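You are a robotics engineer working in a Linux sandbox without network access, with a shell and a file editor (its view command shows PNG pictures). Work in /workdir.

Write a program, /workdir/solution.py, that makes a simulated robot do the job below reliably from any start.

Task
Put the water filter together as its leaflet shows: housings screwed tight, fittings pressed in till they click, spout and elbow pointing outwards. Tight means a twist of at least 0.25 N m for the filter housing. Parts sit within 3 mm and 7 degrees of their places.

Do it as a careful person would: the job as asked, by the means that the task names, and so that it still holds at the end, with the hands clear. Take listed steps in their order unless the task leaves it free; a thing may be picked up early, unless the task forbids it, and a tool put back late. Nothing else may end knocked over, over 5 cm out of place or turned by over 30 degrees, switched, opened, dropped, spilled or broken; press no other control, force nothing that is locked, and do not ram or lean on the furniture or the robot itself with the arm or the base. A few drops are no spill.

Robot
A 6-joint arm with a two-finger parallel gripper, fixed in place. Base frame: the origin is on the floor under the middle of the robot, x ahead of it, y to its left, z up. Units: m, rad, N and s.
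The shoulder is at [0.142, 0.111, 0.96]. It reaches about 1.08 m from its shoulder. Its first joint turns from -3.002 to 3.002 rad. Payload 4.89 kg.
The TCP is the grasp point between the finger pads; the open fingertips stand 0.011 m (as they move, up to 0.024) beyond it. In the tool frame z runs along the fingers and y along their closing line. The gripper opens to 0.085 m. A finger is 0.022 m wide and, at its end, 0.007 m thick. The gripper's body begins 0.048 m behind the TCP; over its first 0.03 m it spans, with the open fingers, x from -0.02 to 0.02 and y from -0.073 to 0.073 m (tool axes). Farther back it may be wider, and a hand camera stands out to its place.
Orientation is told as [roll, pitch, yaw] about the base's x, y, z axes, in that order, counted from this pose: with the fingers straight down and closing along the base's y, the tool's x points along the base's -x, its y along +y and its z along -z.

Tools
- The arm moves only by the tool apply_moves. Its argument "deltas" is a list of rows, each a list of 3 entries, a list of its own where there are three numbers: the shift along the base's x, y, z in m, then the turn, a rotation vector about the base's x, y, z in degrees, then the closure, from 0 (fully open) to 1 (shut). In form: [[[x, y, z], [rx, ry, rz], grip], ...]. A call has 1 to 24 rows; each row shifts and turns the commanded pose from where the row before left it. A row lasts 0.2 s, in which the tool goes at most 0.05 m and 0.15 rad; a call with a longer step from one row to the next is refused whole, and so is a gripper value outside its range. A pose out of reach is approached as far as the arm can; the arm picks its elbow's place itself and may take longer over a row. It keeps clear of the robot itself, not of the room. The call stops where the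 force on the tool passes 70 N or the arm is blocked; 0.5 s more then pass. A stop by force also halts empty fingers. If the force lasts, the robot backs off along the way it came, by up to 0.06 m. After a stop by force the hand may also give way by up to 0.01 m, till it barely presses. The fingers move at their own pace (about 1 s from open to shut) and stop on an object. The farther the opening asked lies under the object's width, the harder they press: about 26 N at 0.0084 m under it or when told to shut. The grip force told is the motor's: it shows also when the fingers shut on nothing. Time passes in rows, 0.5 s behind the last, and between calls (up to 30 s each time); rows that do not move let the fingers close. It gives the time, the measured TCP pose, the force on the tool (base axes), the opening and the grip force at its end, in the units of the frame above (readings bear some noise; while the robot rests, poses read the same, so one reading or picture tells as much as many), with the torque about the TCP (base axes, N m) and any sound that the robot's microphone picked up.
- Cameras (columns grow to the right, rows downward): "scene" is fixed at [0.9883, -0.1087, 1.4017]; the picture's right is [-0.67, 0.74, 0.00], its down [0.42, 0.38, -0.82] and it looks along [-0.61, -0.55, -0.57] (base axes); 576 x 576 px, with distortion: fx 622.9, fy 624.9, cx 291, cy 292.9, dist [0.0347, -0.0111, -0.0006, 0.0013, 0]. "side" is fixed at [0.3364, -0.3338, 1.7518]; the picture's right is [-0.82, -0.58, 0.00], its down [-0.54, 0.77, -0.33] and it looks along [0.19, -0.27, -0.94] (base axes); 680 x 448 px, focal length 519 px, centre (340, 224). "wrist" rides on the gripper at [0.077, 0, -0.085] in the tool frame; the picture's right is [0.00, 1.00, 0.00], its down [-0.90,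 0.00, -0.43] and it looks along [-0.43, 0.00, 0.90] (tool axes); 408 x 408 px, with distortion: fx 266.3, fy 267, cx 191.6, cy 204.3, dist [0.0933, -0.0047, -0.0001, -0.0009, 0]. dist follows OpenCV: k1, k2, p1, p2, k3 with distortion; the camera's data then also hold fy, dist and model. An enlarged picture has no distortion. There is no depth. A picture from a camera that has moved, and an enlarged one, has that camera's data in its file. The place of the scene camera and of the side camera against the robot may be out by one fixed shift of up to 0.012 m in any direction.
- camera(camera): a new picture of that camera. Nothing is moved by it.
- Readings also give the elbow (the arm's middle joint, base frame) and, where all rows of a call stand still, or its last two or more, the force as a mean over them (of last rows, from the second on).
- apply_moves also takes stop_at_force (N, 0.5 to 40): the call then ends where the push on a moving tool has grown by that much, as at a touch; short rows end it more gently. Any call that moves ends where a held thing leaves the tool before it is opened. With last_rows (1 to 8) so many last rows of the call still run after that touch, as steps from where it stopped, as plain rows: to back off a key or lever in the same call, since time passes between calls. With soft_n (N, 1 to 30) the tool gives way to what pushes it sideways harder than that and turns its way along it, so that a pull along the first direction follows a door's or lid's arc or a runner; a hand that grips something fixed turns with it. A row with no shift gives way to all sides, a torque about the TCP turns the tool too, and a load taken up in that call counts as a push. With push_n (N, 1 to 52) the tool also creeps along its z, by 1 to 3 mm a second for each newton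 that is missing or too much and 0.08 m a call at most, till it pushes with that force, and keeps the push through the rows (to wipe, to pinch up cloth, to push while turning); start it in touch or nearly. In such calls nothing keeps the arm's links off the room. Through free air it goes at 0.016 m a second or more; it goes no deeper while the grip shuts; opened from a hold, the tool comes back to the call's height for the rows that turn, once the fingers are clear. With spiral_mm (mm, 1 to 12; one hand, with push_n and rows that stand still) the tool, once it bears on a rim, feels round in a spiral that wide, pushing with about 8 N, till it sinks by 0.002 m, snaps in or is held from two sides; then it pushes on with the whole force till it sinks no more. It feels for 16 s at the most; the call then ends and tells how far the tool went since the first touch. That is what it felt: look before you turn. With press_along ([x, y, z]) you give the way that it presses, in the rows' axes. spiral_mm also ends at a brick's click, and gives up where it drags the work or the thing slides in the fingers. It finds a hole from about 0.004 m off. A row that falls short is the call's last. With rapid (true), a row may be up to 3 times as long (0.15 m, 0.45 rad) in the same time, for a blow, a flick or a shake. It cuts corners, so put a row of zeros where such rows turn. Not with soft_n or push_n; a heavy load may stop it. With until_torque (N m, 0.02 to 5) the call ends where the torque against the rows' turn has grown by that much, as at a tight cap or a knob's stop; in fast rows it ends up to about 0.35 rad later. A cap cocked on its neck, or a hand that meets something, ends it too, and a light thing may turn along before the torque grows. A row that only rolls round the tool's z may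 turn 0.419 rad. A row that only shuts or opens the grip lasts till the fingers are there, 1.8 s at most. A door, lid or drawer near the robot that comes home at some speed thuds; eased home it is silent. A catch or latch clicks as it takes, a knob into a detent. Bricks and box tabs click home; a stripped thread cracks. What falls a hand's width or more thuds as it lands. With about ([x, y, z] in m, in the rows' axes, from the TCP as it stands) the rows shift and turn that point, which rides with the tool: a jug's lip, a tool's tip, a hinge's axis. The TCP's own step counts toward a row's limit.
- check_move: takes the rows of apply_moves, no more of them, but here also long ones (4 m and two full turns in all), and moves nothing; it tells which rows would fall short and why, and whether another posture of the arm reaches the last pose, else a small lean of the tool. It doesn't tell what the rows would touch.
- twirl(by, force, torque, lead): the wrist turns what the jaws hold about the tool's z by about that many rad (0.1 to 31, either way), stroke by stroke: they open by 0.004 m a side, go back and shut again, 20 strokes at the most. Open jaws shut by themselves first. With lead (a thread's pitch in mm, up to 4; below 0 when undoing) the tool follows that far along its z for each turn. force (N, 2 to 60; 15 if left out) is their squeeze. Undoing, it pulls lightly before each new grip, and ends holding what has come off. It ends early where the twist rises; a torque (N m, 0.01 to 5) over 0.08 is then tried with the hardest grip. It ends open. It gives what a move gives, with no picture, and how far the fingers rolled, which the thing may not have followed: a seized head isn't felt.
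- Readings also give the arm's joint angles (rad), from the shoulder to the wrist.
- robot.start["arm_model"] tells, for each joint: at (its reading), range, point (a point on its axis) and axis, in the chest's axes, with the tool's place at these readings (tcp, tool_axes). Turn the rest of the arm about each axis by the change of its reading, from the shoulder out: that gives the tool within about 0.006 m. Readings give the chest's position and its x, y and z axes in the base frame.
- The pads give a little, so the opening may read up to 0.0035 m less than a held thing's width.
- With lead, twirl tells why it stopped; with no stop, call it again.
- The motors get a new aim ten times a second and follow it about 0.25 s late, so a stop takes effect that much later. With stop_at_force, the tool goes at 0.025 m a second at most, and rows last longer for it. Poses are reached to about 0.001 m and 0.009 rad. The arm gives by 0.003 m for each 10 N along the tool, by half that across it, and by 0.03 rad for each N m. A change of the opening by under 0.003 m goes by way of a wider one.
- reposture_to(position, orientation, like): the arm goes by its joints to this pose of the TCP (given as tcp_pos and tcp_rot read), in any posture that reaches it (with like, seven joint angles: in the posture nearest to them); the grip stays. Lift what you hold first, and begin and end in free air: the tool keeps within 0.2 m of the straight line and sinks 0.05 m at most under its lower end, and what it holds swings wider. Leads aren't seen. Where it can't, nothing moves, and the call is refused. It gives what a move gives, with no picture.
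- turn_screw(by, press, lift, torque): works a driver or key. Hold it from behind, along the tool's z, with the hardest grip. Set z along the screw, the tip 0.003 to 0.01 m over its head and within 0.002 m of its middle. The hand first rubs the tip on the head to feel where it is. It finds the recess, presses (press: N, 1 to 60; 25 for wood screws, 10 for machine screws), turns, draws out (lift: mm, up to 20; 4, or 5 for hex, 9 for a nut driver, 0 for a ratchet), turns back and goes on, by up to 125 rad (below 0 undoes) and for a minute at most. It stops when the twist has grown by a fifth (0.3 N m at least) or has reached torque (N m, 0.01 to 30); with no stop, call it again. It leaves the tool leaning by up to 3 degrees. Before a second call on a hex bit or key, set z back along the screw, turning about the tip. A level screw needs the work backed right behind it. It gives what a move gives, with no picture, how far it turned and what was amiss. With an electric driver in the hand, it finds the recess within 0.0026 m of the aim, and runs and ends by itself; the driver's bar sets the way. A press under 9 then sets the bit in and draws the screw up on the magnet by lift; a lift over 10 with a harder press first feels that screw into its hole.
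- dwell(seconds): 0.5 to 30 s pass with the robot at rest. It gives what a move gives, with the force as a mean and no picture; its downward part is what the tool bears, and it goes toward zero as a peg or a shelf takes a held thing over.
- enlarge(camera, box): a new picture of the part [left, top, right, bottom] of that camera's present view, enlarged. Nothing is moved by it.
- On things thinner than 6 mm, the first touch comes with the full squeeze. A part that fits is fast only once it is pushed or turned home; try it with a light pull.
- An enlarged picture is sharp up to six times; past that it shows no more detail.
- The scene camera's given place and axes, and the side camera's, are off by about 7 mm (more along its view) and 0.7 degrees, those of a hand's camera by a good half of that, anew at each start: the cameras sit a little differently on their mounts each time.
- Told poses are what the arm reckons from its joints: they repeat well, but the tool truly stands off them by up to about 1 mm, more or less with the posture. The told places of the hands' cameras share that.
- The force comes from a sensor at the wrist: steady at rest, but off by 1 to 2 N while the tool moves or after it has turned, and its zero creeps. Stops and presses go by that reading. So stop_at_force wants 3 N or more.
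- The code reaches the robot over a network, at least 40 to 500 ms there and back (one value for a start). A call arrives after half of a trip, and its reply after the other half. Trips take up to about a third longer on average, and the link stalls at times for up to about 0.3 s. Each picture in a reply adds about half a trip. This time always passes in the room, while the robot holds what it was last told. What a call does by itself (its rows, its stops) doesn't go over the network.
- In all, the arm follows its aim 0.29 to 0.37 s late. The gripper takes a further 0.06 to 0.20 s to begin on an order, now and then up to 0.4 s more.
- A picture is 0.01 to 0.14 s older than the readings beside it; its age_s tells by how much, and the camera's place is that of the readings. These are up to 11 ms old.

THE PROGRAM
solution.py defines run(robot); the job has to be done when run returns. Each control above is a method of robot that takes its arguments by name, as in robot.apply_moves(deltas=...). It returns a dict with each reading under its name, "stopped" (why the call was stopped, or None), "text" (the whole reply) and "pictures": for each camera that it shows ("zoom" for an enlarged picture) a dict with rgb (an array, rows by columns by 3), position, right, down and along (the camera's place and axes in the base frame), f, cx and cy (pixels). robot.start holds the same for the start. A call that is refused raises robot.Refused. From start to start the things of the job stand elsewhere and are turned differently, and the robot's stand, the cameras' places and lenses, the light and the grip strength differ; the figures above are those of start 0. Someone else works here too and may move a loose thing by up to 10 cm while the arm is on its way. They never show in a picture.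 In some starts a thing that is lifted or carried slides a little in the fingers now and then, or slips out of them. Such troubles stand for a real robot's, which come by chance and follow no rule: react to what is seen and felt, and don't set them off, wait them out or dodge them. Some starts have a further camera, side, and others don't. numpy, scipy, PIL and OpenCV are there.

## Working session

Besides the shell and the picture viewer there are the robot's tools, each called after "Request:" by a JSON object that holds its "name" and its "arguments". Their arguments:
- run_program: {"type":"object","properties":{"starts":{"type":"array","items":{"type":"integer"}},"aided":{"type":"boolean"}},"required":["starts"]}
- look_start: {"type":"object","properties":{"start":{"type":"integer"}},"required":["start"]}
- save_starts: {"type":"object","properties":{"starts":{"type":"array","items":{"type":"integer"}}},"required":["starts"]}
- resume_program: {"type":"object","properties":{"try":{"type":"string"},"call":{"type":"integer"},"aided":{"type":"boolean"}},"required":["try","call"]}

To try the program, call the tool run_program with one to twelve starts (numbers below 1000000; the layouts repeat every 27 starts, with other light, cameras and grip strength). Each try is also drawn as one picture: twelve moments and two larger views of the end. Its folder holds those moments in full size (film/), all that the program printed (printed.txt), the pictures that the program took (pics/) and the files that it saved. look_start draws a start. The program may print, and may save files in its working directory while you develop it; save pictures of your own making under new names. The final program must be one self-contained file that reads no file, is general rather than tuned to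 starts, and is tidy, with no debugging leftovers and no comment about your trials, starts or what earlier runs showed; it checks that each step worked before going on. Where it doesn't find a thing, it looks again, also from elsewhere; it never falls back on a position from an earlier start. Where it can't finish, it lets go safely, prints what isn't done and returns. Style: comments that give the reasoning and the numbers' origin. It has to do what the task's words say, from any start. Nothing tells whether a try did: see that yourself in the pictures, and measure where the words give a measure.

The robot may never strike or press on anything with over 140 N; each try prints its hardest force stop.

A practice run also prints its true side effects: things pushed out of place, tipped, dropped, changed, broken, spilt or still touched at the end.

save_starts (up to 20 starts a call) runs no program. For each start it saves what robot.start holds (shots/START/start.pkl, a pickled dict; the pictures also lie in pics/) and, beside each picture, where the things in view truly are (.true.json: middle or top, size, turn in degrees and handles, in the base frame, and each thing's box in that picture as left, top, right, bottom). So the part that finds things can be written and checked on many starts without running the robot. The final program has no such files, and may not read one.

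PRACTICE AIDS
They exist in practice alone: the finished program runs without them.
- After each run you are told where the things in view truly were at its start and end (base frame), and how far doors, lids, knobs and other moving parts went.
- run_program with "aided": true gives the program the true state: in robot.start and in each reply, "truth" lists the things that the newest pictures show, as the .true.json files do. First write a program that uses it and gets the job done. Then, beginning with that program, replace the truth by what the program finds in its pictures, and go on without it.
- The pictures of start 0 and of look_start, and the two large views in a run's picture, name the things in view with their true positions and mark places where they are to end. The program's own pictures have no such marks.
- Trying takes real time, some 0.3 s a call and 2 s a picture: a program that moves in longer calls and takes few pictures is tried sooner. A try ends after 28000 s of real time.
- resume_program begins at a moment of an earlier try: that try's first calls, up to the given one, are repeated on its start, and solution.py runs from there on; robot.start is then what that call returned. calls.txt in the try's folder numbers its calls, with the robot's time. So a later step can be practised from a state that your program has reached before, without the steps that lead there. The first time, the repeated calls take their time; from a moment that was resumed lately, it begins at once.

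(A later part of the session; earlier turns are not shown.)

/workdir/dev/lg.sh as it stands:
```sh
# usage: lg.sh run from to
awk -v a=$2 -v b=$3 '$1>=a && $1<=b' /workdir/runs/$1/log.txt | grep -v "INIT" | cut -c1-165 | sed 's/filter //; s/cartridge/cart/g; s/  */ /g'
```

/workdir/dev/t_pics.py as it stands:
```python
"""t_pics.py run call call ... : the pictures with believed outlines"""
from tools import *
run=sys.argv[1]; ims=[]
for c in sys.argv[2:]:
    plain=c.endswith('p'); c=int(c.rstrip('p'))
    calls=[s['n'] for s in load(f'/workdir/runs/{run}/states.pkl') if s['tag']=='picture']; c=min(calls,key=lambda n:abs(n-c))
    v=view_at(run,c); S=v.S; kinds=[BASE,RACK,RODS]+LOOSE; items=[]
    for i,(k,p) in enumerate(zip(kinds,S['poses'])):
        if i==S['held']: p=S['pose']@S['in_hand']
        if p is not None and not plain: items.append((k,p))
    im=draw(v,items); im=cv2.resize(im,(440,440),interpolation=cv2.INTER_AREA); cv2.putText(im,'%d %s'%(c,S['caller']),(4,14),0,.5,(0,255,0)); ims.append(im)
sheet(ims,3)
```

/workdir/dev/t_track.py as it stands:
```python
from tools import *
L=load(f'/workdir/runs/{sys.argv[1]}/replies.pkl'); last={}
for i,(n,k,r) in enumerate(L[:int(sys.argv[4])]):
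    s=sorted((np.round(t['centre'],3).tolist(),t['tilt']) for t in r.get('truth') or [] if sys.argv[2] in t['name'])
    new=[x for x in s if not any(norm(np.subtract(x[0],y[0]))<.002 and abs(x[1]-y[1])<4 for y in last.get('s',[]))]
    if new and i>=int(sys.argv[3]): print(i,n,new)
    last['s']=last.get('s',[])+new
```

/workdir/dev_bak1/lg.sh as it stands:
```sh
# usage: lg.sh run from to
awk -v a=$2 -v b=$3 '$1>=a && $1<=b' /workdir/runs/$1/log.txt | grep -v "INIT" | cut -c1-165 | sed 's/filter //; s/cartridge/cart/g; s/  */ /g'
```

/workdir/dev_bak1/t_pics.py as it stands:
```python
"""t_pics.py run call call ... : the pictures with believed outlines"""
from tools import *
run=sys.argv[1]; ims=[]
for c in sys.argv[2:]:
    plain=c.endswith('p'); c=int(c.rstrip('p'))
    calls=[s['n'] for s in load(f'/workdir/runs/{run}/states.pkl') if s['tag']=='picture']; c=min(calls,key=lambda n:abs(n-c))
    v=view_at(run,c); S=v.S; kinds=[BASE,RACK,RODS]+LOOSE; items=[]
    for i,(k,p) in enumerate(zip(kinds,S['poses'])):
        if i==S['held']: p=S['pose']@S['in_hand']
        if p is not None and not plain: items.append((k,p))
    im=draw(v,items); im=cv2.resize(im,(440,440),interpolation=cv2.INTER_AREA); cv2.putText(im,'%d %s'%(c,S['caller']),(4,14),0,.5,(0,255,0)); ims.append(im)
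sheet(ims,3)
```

Request:
{"name": "run_program", "arguments": {"starts": [1,3,6,10,12,13,14,15], "aided": true}}

```text
start 1: the program ran to its end; ended at 1427 s after 551 calls; force stops 0; side effects: none; picture: runs/025_start1/film.png
truly, at the start (base frame, m): filter base middle [0.559, 0.507, 0.771], turned -88.0 degrees; housing seal middle [0.691, 0.583, 0.743], turned 170.0 degrees; sediment cartridge middle [0.523, 0.686, 0.789], turned 107.0 degrees; cartridge bung middle [0.55, 0.755, 0.749], turned -71.0 degrees; housing seal middle [0.701, 0.493, 0.743], turned 93.0 degrees; carbon cartridge middle [0.601, 0.698, 0.789], turned -174.0 degrees; cartridge bung middle [0.36, 0.742, 0.749], turned 150.0 degrees; housing seal middle [0.722, 0.338, 0.743], turned 175.0 degrees; mineral cartridge middle [0.426, 0.744, 0.789], turned 175.0 degrees; cartridge bung middle [0.677, 0.421, 0.749], turned -85.0 degrees; filter housing middle [0.476, 0.283, 0.809], turned -66.0 degrees; filter housing middle [0.38, 0.253, 0.809], turned -97.0 degrees; filter housing middle [0.623, 0.298, 0.809], turned -113.0 degrees; inlet elbow middle [0.34, 0.592, 0.749], turned 121.0 degrees; pressure meter middle [0.451, 0.356, 0.76], turned 15.0 degrees; flush stopper middle [0.334, 0.41, 0.756], turned 116.0 degrees
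truly, at the end (base frame, m): filter base middle [0.558, 0.506, 0.771], turned -88.0 degrees; housing seal middle [0.582, 0.594, 0.771], turned 172.0 degrees; sediment cartridge middle [0.583, 0.595, 0.837], turned 93.0 degrees; cartridge bung middle [0.588, 0.419, 0.886], turned -85.0 degrees; housing seal middle [0.585, 0.506, 0.771], turned 96.0 degrees; carbon cartridge middle [0.586, 0.507, 0.837], turned 174.0 degrees; cartridge bung middle [0.582, 0.594, 0.886], turned 117.0 degrees; housing seal middle [0.588, 0.419, 0.771], turned -136.0 degrees; mineral cartridge middle [0.589, 0.42, 0.837], turned 146.0 degrees; cartridge bung middle [0.586, 0.507, 0.886], turned 172.0 degrees; filter housing middle [0.585, 0.507, 0.844], turned -57.0 degrees; filter housing middle [0.589, 0.419, 0.844], turned -95.0 degrees; filter housing middle [0.582, 0.595, 0.844], turned -107.0 degrees; inlet elbow middle [0.513, 0.623, 0.79], turned -86.0 degrees; pressure meter middle [0.516, 0.559, 0.789], turned -29.0 degrees; flush stopper middle [0.518, 0.504, 0.785], turned 91.0 degrees
The filter is assembled.
sim 1427 real 1296

start 3: the program ran to its end; ended at 1621 s after 742 calls; force stops 0; side effects: none; picture: runs/025_start3/film.png
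truly, at the start (base frame, m): filter base middle [0.441, -0.571, 0.771], turned 1.0 degrees; housing seal middle [0.508, -0.767, 0.743], turned 73.0 degrees; sediment cartridge middle [0.713, -0.677, 0.789], turned -43.0 degrees; cartridge bung middle [0.54, -0.704, 0.749], turned -6.0 degrees; housing seal middle [0.423, -0.745, 0.743], turned 178.0 degrees; carbon cartridge middle [0.665, -0.575, 0.789], turned -129.0 degrees; cartridge bung middle [0.492, -0.7, 0.749], turned -58.0 degrees; housing seal middle [0.637, -0.67, 0.743], turned 86.0 degrees; mineral cartridge middle [0.669, -0.476, 0.789], turned 130.0 degrees; cartridge bung middle [0.427, -0.73, 0.749], turned -12.0 degrees; filter housing middle [0.24, -0.515, 0.809], turned -180.0 degrees; filter housing middle [0.237, -0.611, 0.809], turned 7.0 degrees; filter housing middle [0.261, -0.769, 0.809], turned 150.0 degrees; inlet elbow middle [0.586, -0.392, 0.749], turned 37.0 degrees; pressure meter middle [0.7, -0.398, 0.76], turned 54.0 degrees; flush stopper middle [0.178, -0.627, 0.756], turned 95.0 degrees
truly, at the end (base frame, m): filter base middle [0.441, -0.57, 0.771], turned 0.0 degrees; housing seal middle [0.353, -0.543, 0.771], turned 60.0 degrees; sediment cartridge middle [0.353, -0.543, 0.837], turned -66.0 degrees; cartridge bung middle [0.353, -0.543, 0.886], turned -39.0 degrees; housing seal middle [0.529, -0.543, 0.771], turned -166.0 degrees; carbon cartridge middle [0.441, -0.543, 0.837], turned -139.0 degrees; cartridge bung middle [0.441, -0.543, 0.886], turned -72.0 degrees; housing seal middle [0.441, -0.542, 0.771], turned 161.0 degrees; mineral cartridge middle [0.529, -0.543, 0.837], turned 111.0 degrees; cartridge bung middle [0.529, -0.543, 0.886], turned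 0.0 degrees; filter housing middle [0.529, -0.543, 0.844], turned -166.0 degrees; filter housing middle [0.353, -0.542, 0.844], turned 16.0 degrees; filter housing middle [0.441, -0.543, 0.844], turned 162.0 degrees; inlet elbow middle [0.322, -0.608, 0.79], turned -8.0 degrees; pressure meter middle [0.386, -0.61, 0.789], turned 159.0 degrees; flush stopper middle [0.441, -0.61, 0.785], turned -80.0 degrees
spout: it does not go into its seat
spout: the spout is not where it was
inlet elbow: stopped in row 18: the held thing left the tool; the commanded pose is now the measured one
The filter is assembled.
sim 1621 real 1533

start 6: the program ran to its end; ended at 1394 s after 536 calls; force stops 0; side effects: none; picture: runs/025_start6/film.png
truly, at the start (base frame, m): filter base middle [0.486, -0.603, 0.771], turned -179.0 degrees; housing seal middle [0.491, -0.751, 0.743], turned -113.0 degrees; sediment cartridge middle [0.526, -0.497, 0.789], turned -94.0 degrees; cartridge bung middle [0.502, -0.383, 0.749], turned 31.0 degrees; housing seal middle [0.398, -0.743, 0.743], turned 140.0 degrees; carbon cartridge middle [0.772, -0.776, 0.789], turned -39.0 degrees; cartridge bung middle [0.627, -0.438, 0.761], turned -102.0 degrees; housing seal middle [0.258, -0.77, 0.743], turned -60.0 degrees; mineral cartridge middle [0.752, -0.517, 0.789], turned 120.0 degrees; cartridge bung middle [0.361, -0.407, 0.749], turned -77.0 degrees; filter housing middle [0.28, -0.558, 0.809], turned 179.0 degrees; filter housing middle [0.218, -0.65, 0.809], turned 163.0 degrees; filter housing middle [0.173, -0.466, 0.809], turned -160.0 degrees; inlet elbow middle [0.688, -0.479, 0.749], turned 124.0 degrees; pressure meter middle [0.303, -0.684, 0.76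], turned -33.0 degrees; flush stopper middle [0.297, -0.504, 0.756], turned -169.0 degrees
truly, at the end (base frame, m): filter base middle [0.485, -0.6, 0.771], turned 179.0 degrees; housing seal middle [0.485, -0.627, 0.771], turned -114.0 degrees; sediment cartridge middle [0.573, -0.628, 0.837], turned -97.0 degrees; cartridge bung middle [0.574, -0.629, 0.886], turned 44.0 degrees; housing seal middle [0.573, -0.628, 0.771], turned 154.0 degrees; carbon cartridge middle [0.485, -0.627, 0.837], turned -54.0 degrees; cartridge bung middle [0.398, -0.626, 0.886], turned -136.0 degrees; housing seal middle [0.397, -0.626, 0.771], turned -29.0 degrees; mineral cartridge middle [0.398, -0.626, 0.837], turned 92.0 degrees; cartridge bung middle [0.485, -0.626, 0.886], turned -49.0 degrees; filter housing middle [0.397, -0.626, 0.844], turned -175.0 degrees; filter housing middle [0.485, -0.627, 0.844], turned -179.0 degrees; filter housing middle [0.573, -0.628, 0.844], turned -140.0 degrees; inlet elbow middle [0.604, -0.562, 0.79], turned 178.0 degrees; pressure meter middle [0.541, -0.561, 0.789], turned -110.0 degrees; flush stopper middle [0.486, -0.56, 0.785], turned -174.0 degrees
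inlet elbow: the inlet elbow is not where it was
The filter is assembled.
sim 1393 real 1272

start 10: the program ran to its end; ended at 1344 s after 650 calls; force stops 0; side effects: none; picture: runs/025_start10/film.png
truly, at the start (base frame, m): filter base middle [0.454, -0.636, 0.771], turned -177.0 degrees; housing seal middle [0.536, -0.806, 0.743], turned 174.0 degrees; sediment cartridge middle [0.721, -0.717, 0.789], turned -92.0 degrees; cartridge bung middle [0.719, -0.554, 0.749], turned -103.0 degrees; housing seal middle [0.462, -0.783, 0.743], turned -178.0 degrees; carbon cartridge middle [0.656, -0.682, 0.789], turned -154.0 degrees; cartridge bung middle [0.28, -0.58, 0.749], turned -123.0 degrees; housing seal middle [0.24, -0.826, 0.743], turned -21.0 degrees; mineral cartridge middle [0.669, -0.589, 0.789], turned 2.0 degrees; cartridge bung middle [0.475, -0.789, 0.75], turned 29.0 degrees; filter housing middle [0.212, -0.541, 0.809], turned 112.0 degrees; filter housing middle [0.207, -0.636, 0.809], turned -5.0 degrees; filter housing middle [0.336, -0.805, 0.809], turned 57.0 degrees; inlet elbow middle [0.427, -0.775, 0.75], turned -106.0 degrees; pressure meter middle [0.256, -0.463, 0.76], turned 119.0 degrees; flush stopper middle [0.222, -0.738, 0.756], turned 166.0 degrees
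truly, at the end (base frame, m): filter base middle [0.454, -0.635, 0.771], turned -178.0 degrees; housing seal middle [0.455, -0.662, 0.771], turned 158.0 degrees; sediment cartridge middle [0.543, -0.659, 0.837], turned -111.0 degrees; cartridge bung middle [0.543, -0.658, 0.886], turned -112.0 degrees; housing seal middle [0.368, -0.664, 0.771], turned -174.0 degrees; carbon cartridge middle [0.455, -0.662, 0.837], turned -171.0 degrees; cartridge bung middle [0.454, -0.662, 0.886], turned -46.0 degrees; housing seal middle [0.543, -0.66, 0.771], turned 41.0 degrees; mineral cartridge middle [0.367, -0.665, 0.837], turned -13.0 degrees; cartridge bung middle [0.367, -0.665, 0.886], turned 13.0 degrees; filter housing middle [0.367, -0.665, 0.844], turned 98.0 degrees; filter housing middle [0.543, -0.659, 0.844], turned 20.0 degrees; filter housing middle [0.455, -0.662, 0.844], turned 64.0 degrees; inlet elbow middle [0.571, -0.592, 0.79], turned -179.0 degrees; pressure meter middle [0.508, -0.593, 0.789], turned 35.0 degrees; flush stopper middle [0.453, -0.595, 0.785], turned 168.0 degrees
housing: stopped in row 7: the held thing left the tool; the commanded pose is now the measured one
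The filter is assembled.
sim 1344 real 1298

start 12: the program ran to its end; ended at 889 s after 714 calls; force stops 0; side effects: none; picture: runs/025_start12/film.png
truly, at the start (base frame, m): filter base middle [0.55, 0.445, 0.771], turned -90.0 degrees; housing seal middle [0.697, 0.507, 0.743], turned -135.0 degrees; sediment cartridge middle [0.475, 0.692, 0.789], turned -110.0 degrees; cartridge bung middle [0.649, 0.596, 0.749], turned -16.0 degrees; housing seal middle [0.729, 0.191, 0.743], turned -62.0 degrees; carbon cartridge middle [0.569, 0.691, 0.789], turned -115.0 degrees; cartridge bung middle [0.568, 0.625, 0.749], turned 31.0 degrees; housing seal middle [0.731, 0.395, 0.743], turned -70.0 degrees; mineral cartridge middle [0.412, 0.716, 0.789], turned 1.0 degrees; cartridge bung middle [0.566, 0.213, 0.749], turned 100.0 degrees; filter housing middle [0.459, 0.206, 0.809], turned -142.0 degrees; filter housing middle [0.734, 0.277, 0.809], turned -106.0 degrees; filter housing middle [0.632, 0.252, 0.809], turned -86.0 degrees; inlet elbow middle [0.442, 0.615, 0.749], turned -177.0 degrees; pressure meter middle [0.344, 0.317, 0.76], turned 103.0 degrees; flush stopper middle [0.513, 0.273, 0.756], turned 147.0 degrees
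truly, at the end (base frame, m): filter base middle [0.55, 0.445, 0.771], turned -90.0 degrees; housing seal middle [0.584, 0.521, 0.785], turned -130.0 degrees; sediment cartridge middle [0.475, 0.692, 0.789], turned -110.0 degrees; cartridge bung middle [0.649, 0.596, 0.749], turned -16.0 degrees; housing seal middle [0.73, 0.191, 0.743], turned -69.0 degrees; carbon cartridge middle [0.569, 0.691, 0.789], turned -115.0 degrees; cartridge bung middle [0.568, 0.625, 0.749], turned 31.0 degrees; housing seal middle [0.578, 0.533, 0.796], turned 1.0 degrees; mineral cartridge middle [0.412, 0.716, 0.789], turned 1.0 degrees; cartridge bung middle [0.566, 0.213, 0.749], turned 100.0 degrees; filter housing middle [0.459, 0.206, 0.809], turned -142.0 degrees; filter housing middle [0.734, 0.277, 0.809], turned -106.0 degrees; filter housing middle [0.632, 0.252, 0.809], turned -86.0 degrees; inlet elbow middle [0.442, 0.615, 0.749], turned -177.0 degrees; pressure meter middle [0.344, 0.317, 0.76], turned 103.0 degrees; flush stopper middle [0.513, 0.273, 0.756], turned 147.0 degrees
seal: stopped in row 13: the held thing left the tool; the commanded pose is now the measured one
seal: it met something over its seat
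seal: it met something over its seat
seal: stopped in row 21: the held thing left the tool; the commanded pose is now the measured one
seal: it met something over its seat
seal: it met something over its seat
Not done: seal, seal, seal, sediment cartridge, carbon cartridge, mineral cartridge, bung, bung, bung, housing, housing, housing, pressure meter, flush stopper, valve, spout, inlet elbow
sim 889 real 909

start 13: the program ran to its end; ended at 1210 s after 561 calls; force stops 0; side effects: none; picture: runs/025_start13/film.png
truly, at the start (base frame, m): filter base middle [0.556, 0.483, 0.771], turned -92.0 degrees; housing seal middle [0.515, 0.772, 0.743], turned -126.0 degrees; sediment cartridge middle [0.484, 0.655, 0.789], turned -91.0 degrees; cartridge bung middle [0.337, 0.343, 0.749], turned 167.0 degrees; housing seal middle [0.615, 0.769, 0.743], turned -149.0 degrees; carbon cartridge middle [0.62, 0.693, 0.789], turned -90.0 degrees; cartridge bung middle [0.436, 0.27, 0.749], turned 125.0 degrees; housing seal middle [0.72, 0.414, 0.743], turned 146.0 degrees; mineral cartridge middle [0.406, 0.749, 0.789], turned 171.0 degrees; cartridge bung middle [0.466, 0.77, 0.749], turned 165.0 degrees; filter housing middle [0.359, 0.267, 0.809], turned -36.0 degrees; filter housing middle [0.537, 0.263, 0.809], turned -166.0 degrees; filter housing middle [0.632, 0.266, 0.809], turned 65.0 degrees; inlet elbow middle [0.34, 0.485, 0.749], turned 126.0 degrees; pressure meter middle [0.447, 0.399, 0.76], turned 96.0 degrees; flush stopper middle [0.656, 0.366, 0.756], turned -98.0 degrees
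truly, at the end (base frame, m): filter base middle [0.555, 0.483, 0.771], turned -93.0 degrees; housing seal middle [0.581, 0.482, 0.771], turned -144.0 degrees; sediment cartridge middle [0.586, 0.57, 0.837], turned -98.0 degrees; cartridge bung middle [0.577, 0.395, 0.886], turned 42.0 degrees; housing seal middle [0.578, 0.394, 0.771], turned -170.0 degrees; carbon cartridge middle [0.582, 0.482, 0.837], turned -107.0 degrees; cartridge bung middle [0.582, 0.482, 0.886], turned -163.0 degrees; housing seal middle [0.586, 0.57, 0.771], turned -168.0 degrees; mineral cartridge middle [0.578, 0.394, 0.837], turned 149.0 degrees; cartridge bung middle [0.586, 0.569, 0.886], turned 148.0 degrees; filter housing middle [0.578, 0.394, 0.844], turned -50.0 degrees; filter housing middle [0.586, 0.57, 0.844], turned -159.0 degrees; filter housing middle [0.582, 0.482, 0.844], turned 59.0 degrees; inlet elbow middle [0.52, 0.603, 0.79], turned -93.0 degrees; pressure meter middle [0.517, 0.54, 0.789], turned 48.0 degrees; flush stopper middle [0.515, 0.485, 0.785], turned 115.0 degrees
seal: a seal seems to have moved
The filter is assembled.
sim 1210 real 1192

start 14: the program ran to its end; ended at 1487 s after 678 calls; force stops 0; side effects: none; picture: runs/025_start14/film.png
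truly, at the start (base frame, m): filter base middle [0.407, -0.709, 0.771], turned -74.0 degrees; housing seal middle [0.564, -0.823, 0.743], turned -16.0 degrees; sediment cartridge middle [0.557, -0.565, 0.789], turned 3.0 degrees; cartridge bung middle [0.61, -0.456, 0.749], turned 81.0 degrees; housing seal middle [0.718, -0.728, 0.743], turned -5.0 degrees; carbon cartridge middle [0.579, -0.625, 0.789], turned 163.0 degrees; cartridge bung middle [0.579, -0.7, 0.749], turned 63.0 degrees; housing seal middle [0.248, -0.886, 0.743], turned -48.0 degrees; mineral cartridge middle [0.646, -0.679, 0.789], turned -47.0 degrees; cartridge bung middle [0.711, -0.573, 0.749], turned 115.0 degrees; filter housing middle [0.244, -0.563, 0.809], turned -176.0 degrees; filter housing middle [0.25, -0.656, 0.809], turned 95.0 degrees; filter housing middle [0.242, -0.755, 0.809], turned 1.0 degrees; inlet elbow middle [0.348, -0.441, 0.749], turned 74.0 degrees; pressure meter middle [0.204, -0.488, 0.76], turned 135.0 degrees; flush stopper middle [0.432, -0.432, 0.756], turned 2.0 degrees
truly, at the end (base frame, m): filter base middle [0.408, -0.708, 0.771], turned -74.0 degrees; housing seal middle [0.458, -0.785, 0.771], turned -31.0 degrees; sediment cartridge middle [0.41, -0.616, 0.837], turned -13.0 degrees; cartridge bung middle [0.457, -0.785, 0.886], turned 97.0 degrees; housing seal middle [0.434, -0.7, 0.771], turned 12.0 degrees; carbon cartridge middle [0.434, -0.701, 0.837], turned 147.0 degrees; cartridge bung middle [0.434, -0.701, 0.886], turned 56.0 degrees; housing seal middle [0.41, -0.615, 0.771], turned -123.0 degrees; mineral cartridge middle [0.457, -0.785, 0.837], turned -62.0 degrees; cartridge bung middle [0.41, -0.616, 0.886], turned 91.0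 degrees; filter housing middle [0.458, -0.785, 0.844], turned -177.0 degrees; filter housing middle [0.41, -0.616, 0.844], turned 96.0 degrees; filter housing middle [0.434, -0.7, 0.844], turned 4.0 degrees; inlet elbow middle [0.348, -0.441, 0.749], turned 74.0 degrees; pressure meter middle [0.355, -0.666, 0.789], turned 112.0 degrees; flush stopper middle [0.37, -0.719, 0.785], turned 75.0 degrees
seal: it does not go into its seat
seal: the spout is in the way
pressure meter: a pressure meter seems to have moved
spout: found no way to take it
spout: found no way to take it
spout: found no way to take it
spout: found no way to take it
Not done: spout, inlet elbow
sim 1487 real 1385

start 15: the program ran to its end; ended at 1321 s after 621 calls; force stops 0; side effects: none; picture: runs/025_start15/film.png
truly, at the start (base frame, m): filter base middle [0.647, 0.426, 0.771], turned -86.0 degrees; housing seal middle [0.777, 0.537, 0.743], turned -100.0 degrees; sediment cartridge middle [0.625, 0.635, 0.789], turned 73.0 degrees; cartridge bung middle [0.536, 0.721, 0.749], turned -145.0 degrees; housing seal middle [0.772, 0.449, 0.743], turned -92.0 degrees; carbon cartridge middle [0.69, 0.709, 0.789], turned 57.0 degrees; cartridge bung middle [0.478, 0.654, 0.749], turned -144.0 degrees; housing seal middle [0.798, 0.362, 0.743], turned -96.0 degrees; mineral cartridge middle [0.553, 0.618, 0.789], turned 121.0 degrees; cartridge bung middle [0.744, 0.589, 0.749], turned 1.0 degrees; filter housing middle [0.455, 0.213, 0.809], turned -105.0 degrees; filter housing middle [0.807, 0.253, 0.809], turned -126.0 degrees; filter housing middle [0.656, 0.221, 0.809], turned -141.0 degrees; inlet elbow middle [0.572, 0.233, 0.749], turned 125.0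 degrees; pressure meter middle [0.434, 0.39, 0.76], turned 171.0 degrees; flush stopper middle [0.434, 0.555, 0.756], turned -107.0 degrees
truly, at the end (base frame, m): filter base middle [0.647, 0.426, 0.771], turned -86.0 degrees; housing seal middle [0.679, 0.34, 0.771], turned -154.0 degrees; sediment cartridge middle [0.668, 0.516, 0.837], turned 67.0 degrees; cartridge bung middle [0.668, 0.516, 0.886], turned -162.0 degrees; housing seal middle [0.668, 0.515, 0.771], turned -76.0 degrees; carbon cartridge middle [0.673, 0.428, 0.837], turned 37.0 degrees; cartridge bung middle [0.673, 0.428, 0.886], turned 152.0 degrees; housing seal middle [0.673, 0.428, 0.771], turned -106.0 degrees; mineral cartridge middle [0.68, 0.34, 0.837], turned 101.0 degrees; cartridge bung middle [0.68, 0.341, 0.886], turned 30.0 degrees; filter housing middle [0.674, 0.428, 0.844], turned -89.0 degrees; filter housing middle [0.679, 0.34, 0.844], turned -111.0 degrees; filter housing middle [0.668, 0.516, 0.844], turned -125.0 degrees; inlet elbow middle [0.6, 0.542, 0.79], turned -86.0 degrees; pressure meter middle [0.604, 0.479, 0.789], turned 130.0 degrees; flush stopper middle [0.607, 0.424, 0.785], turned -139.0 degrees
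bung: it has slid too far in the fingers
The filter is assembled.
sim 1320 real 1258
```

```bash
cd /workdir/dev; sh lg.sh 025_start12 60 330 | grep -v "sight\|base best" | cut -c1-150 | head -60; python t_track.py 025_start12 seal 60 720
```

```text
 61 101 search; lost: []
 61 101 mount [1.9 -0.5 -6.9]
 65 115 study seal True best 0.90 moved[-0.4 0.1 -0.0]err[0.1 -0.1 -0.3] tilt 0/0
 65 115 take seal cost 1.6 0,0,0,0 lean 0,0 play 0.006 -> ('base', '[-88.0 27.0 28.0]')
 73 125 hover [0.2 -0.0] open 54.7/54.5 settle [-0.2 0.6 0.0] [0.1 -0.4 -0.2] score 0.90 err[0.0 -0.6 -1.2] tilt 0/0
 75 130 TROUBLE in bring stopped in row 13: the held thing left the tool; the commanded pose is now the measured one
 86 139 search; lost: ['seal']
 116 170 search; lost: ['seal']
 146 200 search; lost: ['seal']
 176 229 search; lost: ['seal']
 184 248 study seal True best 0.91 moved[-0.3 0.2 0.0]err[0.3 0.1 -0.2] tilt 0/0
 184 248 take seal cost 1.6 0,0,0,0 lean 0,0 play 0.006 -> ('base', '[-88.0 27.0 28.0]')
 192 259 hover [-0.1 -0.1] open 54.3/54.5 settle [-0.2 0.2 0.0] [-0.1 -0.4 0.0] score 0.87 err[-0.0 0.1 -1.2] tilt 0/1
 195 265 watch best 0.81 slid [0.0 0.0 0.0] [0.0 0.0 -0.0] open 54.3 err[-0.4 0.0 -0.5] tilt 0/0
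 198 268 press 4 left [-0.4 0.5 25.0] F [-0.1 -0.1 1.0] []
 200 270 watch best 0.78 slid [-0.0 -0.1 -0.1] [-0.9 0.5 -0.0] open 54.3 err[-0.3 -0.1 -0.7] tilt 1/2
 203 274 press 4 left [0.3 0.3 24.8] F [1.1 0.8 0.5] []
 205 275 watch best 0.81 slid [-0.0 0.0 0.1] [-3.4 2.0 -0.3] open 54.3 err[0.1 -0.4 -0.6] tilt 4/4
 208 279 press 4 left [0.6 0.4 24.8] F [1.2 0.5 0.7] []
 210 280 watch best 0.81 slid [-0.0 -0.0 0.1] [1.1 -0.6 -0.1] open 54.3 err[0.1 0.2 -0.9] tilt 1/1
 212 283 TROUBLE in line_up it met something over its seat
 215 288 watch best 0.87 slid [0.0 -0.0 0.1] [-0.6 2.7 -0.5] open 54.3 err[0.3 -0.8 -1.1] tilt 3/4
 217 292 press 4.0 left [-0.2 0.9 0.2] F [0.5 -0.1 -0.4] []
 250 329 search; lost: ['seal']
 280 358 search; lost: ['seal']
 310 388 search; lost: ['seal']
 318 406 study seal True best 0.90 moved[-0.1 0.6 0.0]err[0.2 -0.4 -0.2] tilt 0/0
 318 406 take seal cost 1.6 0,0,0,0 lean 0,0 play 0.006 -> ('base', '[-88.0 27.0 28.0]')
 326 418 hover [-0.3 -0.2] open 54.7/54.5 settle [0.5 -0.2 -0.0] [0.4 -0.7 -0.2] score 0.88 err[0.3 -0.7 -1.3] tilt 1/1
 329 423 watch best 0.83 slid [-0.2 -0.1 -3.1] [-0.0 0.1 -0.1] open 54.0 err[0.4 -0.2 -1.7] tilt 0/1
74 apply_moves [([0.697, 0.508, 0.749], 0)]
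75 apply_moves [([0.58, 0.527, 0.785], 32)]
193 apply_moves [([0.731, 0.395, 0.749], 1)]
194 apply_moves [([0.577, 0.533, 0.809], 0)]
197 apply_moves [([0.577, 0.534, 0.797], 1)]
204 apply_moves [([0.577, 0.535, 0.809], 4)]
207 apply_moves [([0.576, 0.532, 0.797], 0), ([0.584, 0.524, 0.786], 26)]
209 apply_moves [([0.575, 0.531, 0.809], 1), ([0.584, 0.523, 0.785], 32)]
212 apply_moves [([0.578, 0.536, 0.797], 3), ([0.584, 0.522, 0.786], 25)]
213 apply_moves [([0.578, 0.536, 0.802], 3)]
214 apply_moves [([0.731, 0.395, 0.761], 4)]
328 apply_moves [([0.576, 0.533, 0.807], 1)]
337 apply_moves [([0.579, 0.533, 0.802], 1)]
453 apply_moves [([0.579, 0.533, 0.797], 3)]
574 apply_moves [([0.729, 0.191, 0.749], 1)]
575 apply_moves [([0.599, 0.504, 0.9], 1)]
579 apply_moves [([0.577, 0.533, 0.804], 1)]
581 apply_moves [([0.727, 0.208, 0.897], 1)]
582 apply_moves [([0.73, 0.191, 0.762], 1)]
```

```bash
cd /workdir/dev; sh lg.sh 025_start14 60 700 | grep  "TROUBLE\|spout\|MOUNT\|take seal\|dragged" | cut -c1-150 | head -60; python t_track.py 025_start14 spout 1 720
```

```text
 66 128 take seal cost 1.8 0,0,0,0 lean 0,0 play 0.006 -> ('base', '[-88.0 27.0 28.0]')
 84 163 MOUNT seal True real 230
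 89 178 take seal cost 3.0 0,0,-22,10 lean 22,22 play 0.006 -> ('base', '[0.0 27.0 28.0]')
 107 209 MOUNT seal True real 264
 116 231 study spout True best 0.83 moved[0.1 0.2 -0.2]
 116 231 take spout cost 1.8 1,180,53,0 lean 39,37 play 0.006 -> ('spout block', '[0.0 0.0 15.8]')
 181 335 TROUBLE in set_in it does not go into its seat
 238 412 TROUBLE in set_in it does not go into its seat
 256 458 study spout True best 0.74 moved[-71.4 -24.2 -81.4]
 256 458 TROUBLE in advance the spout is in the way
 265 484 take seal cost 2.9 0,0,-22,10 lean 22,22 play 0.006 -> ('base', '[88.0 27.0 28.0]')
 284 520 MOUNT seal True real 522
 307 563 MOUNT sediment cart True real 550
 330 610 MOUNT carbon cart True real 581
 353 652 MOUNT mineral cart True real 612
 376 698 MOUNT bung True real 644
 398 739 MOUNT bung True real 674
 420 782 MOUNT bung True real 703
 453 911 MOUNT housing True real 829
 485 1034 MOUNT housing True real 968
 528 1176 MOUNT housing True real 1111
 535 1195 TROUBLE in take a pressure meter seems to have moved
 576 1273 MOUNT pressure meter True real 1202
 599 1323 MOUNT flush stopper True real 1247
 623 1374 MOUNT valve True real 1296
 627 1381 study spout True best 0.85 moved[2.7 2.8 0.0]
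 627 1381 TROUBLE in advance found no way to take it
 642 1414 study spout True best 0.83 moved[-0.3 0.2 0.0]
 642 1414 TROUBLE in advance found no way to take it
 657 1446 study spout True best 0.85 moved[0.0 -0.1 0.0]
 657 1446 TROUBLE in advance found no way to take it
 672 1479 study spout True best 0.84 moved[-0.2 -0.2 0.0]
 672 1479 TROUBLE in advance found no way to take it
 672 1479 MOUNT spout False real 1379
```

```bash
cd /workdir/dev; OMP_NUM_THREADS=1 python t_pics.py 025_start12 80p 86p 196; cp ../m.png ../m2.png; OMP_NUM_THREADS=1 python t_pics.py 025_start14 113 116 125 128 129 181p 254 625 627; python - <<'EOF'
import cv2,numpy as np
a=cv2.imread('/workdir/m2.png'); b=cv2.imread('/workdir/m.png'); cv2.imwrite('/workdir/m.png',np.vstack([a,b]))
EOF
sh lg.sh 025_start14 108 256 | grep -v "sight" | cut -c1-120 | head -40
```

```text
 111 218 study seal True best 0.89 moved[0.4 0.2 0.0]err[0.6 -0.2 -0.2] tilt 0/0
 116 231 study spout True best 0.83 moved[0.1 0.2 -0.2]
 116 231 take spout cost 1.8 1,180,53,0 lean 39,37 play 0.006 -> ('spout block', '[0.0 0.0 15.8]')
 124 251 hover [0.3 -0.9] open 12.2/12.0 settle [1.9 -0.3 -0.0] [-0.1 0.0 0.5] score 0.73 
 127 257 watch best 0.65 slid [0.0 0.0 0.0] [0.0 0.0 -0.0] open 12.2 
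 130 262 press 6 left [-0.9 -0.1 12.8] F [-0.2 0.1 0.0] []
 132 264 watch best 0.64 slid [0.0 0.0 0.0] [0.0 0.0 -0.0] open 12.2 
 135 270 press 6 left [-0.3 -0.2 13.1] F [0.2 -0.7 0.1] []
 137 271 watch best 0.64 slid [-0.0 0.0 0.0] [0.0 0.0 0.0] open 12.2 
 140 277 press 6 left [-0.7 -0.4 12.9] F [-0.1 0.3 0.2] []
 142 278 watch best 0.66 slid [1.3 -1.5 -0.3] [-1.0 -0.8 -0.3] open 12.2 
 145 284 press 6 left [-0.2 -0.7 13.3] F [0.2 -0.2 0.5] []
 147 285 watch best 0.67 slid [-0.0 0.0 0.0] [-0.0 0.0 -0.0] open 12.2 
 150 291 press 6 left [-1.2 -0.6 13.3] F [0.1 -0.6 1.0] []
 152 292 watch best 0.68 slid [0.0 0.0 0.0] [-0.0 0.0 -0.0] open 12.2 
 155 298 press 6 left [-0.6 0.0 13.4] F [0.4 -0.4 1.0] []
 157 300 watch best 0.68 slid [0.0 0.0 0.0] [-0.0 0.0 0.0] open 12.2 
 160 305 press 6 left [-0.5 -0.3 13.3] F [0.0 -0.1 0.9] []
 162 307 watch best 0.68 slid [0.0 0.0 0.0] [-0.0 0.0 -0.0] open 12.2 
 165 312 press 6 left [-0.9 0.0 13.2] F [-0.3 0.2 0.7] []
 167 314 watch best 0.70 slid [1.2 -1.1 -0.2] [-0.8 -0.8 0.0] open 12.2 
 170 319 press 6 left [-0.5 -0.1 13.7] F [0.0 -0.4 0.8] []
 172 320 watch best 0.68 slid [0.0 0.0 0.0] [-0.0 -0.0 0.0] open 12.2 
 175 326 press 6 left [-0.3 0.2 13.8] F [0.1 -0.4 0.6] []
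 177 328 watch best 0.68 slid [0.0 0.0 0.0] [-0.0 -0.0 -0.0] open 12.2 
 180 333 press 6 left [-0.2 -0.5 13.7] F [-0.2 -0.4 0.2] []
 181 335 TROUBLE in set_in it does not go into its seat
 184 340 watch best 0.73 slid [0.0 0.0 0.0] [-0.0 -0.0 0.0] open 12.2 
 187 345 press 4.0 left [-0.9 0.0 16.1] F [0.4 -0.6 0.7] []
 189 347 watch best 0.73 slid [-1.0 0.5 -0.0] [0.3 0.7 -0.0] open 12.2 
 192 352 press 4.0 left [-0.2 -0.7 15.8] F [-0.2 -0.2 0.5] []
 194 353 watch best 0.74 slid [0.0 0.0 0.0] [0.0 0.0 0.0] open 12.2 
 197 358 press 4.0 left [-1.4 -0.5 15.5] F [0.6 -0.1 0.3] []
 199 360 watch best 0.73 slid [0.0 0.0 0.0] [0.0 0.0 -0.0] open 12.2 
 202 364 press 4.0 left [-0.1 -0.5 15.6] F [0.2 -0.2 0.7] []
 204 366 watch best 0.70 slid [0.0 0.0 0.0] [0.0 -0.0 0.0] open 12.2 
 207 371 press 4.0 left [-0.8 -0.2 15.9] F [0.1 0.1 0.3] []
 209 373 watch best 0.73 slid [0.0 0.0 0.0] [0.0 0.0 -0.0] open 12.2 
 212 378 press 4.0 left [-1.1 -0.4 15.6] F [-0.3 -0.1 0.3] []
 214 379 watch best 0.72 slid [-0.2 0.5 0.1] [0.3 0.1 0.1] open 12.2 
```

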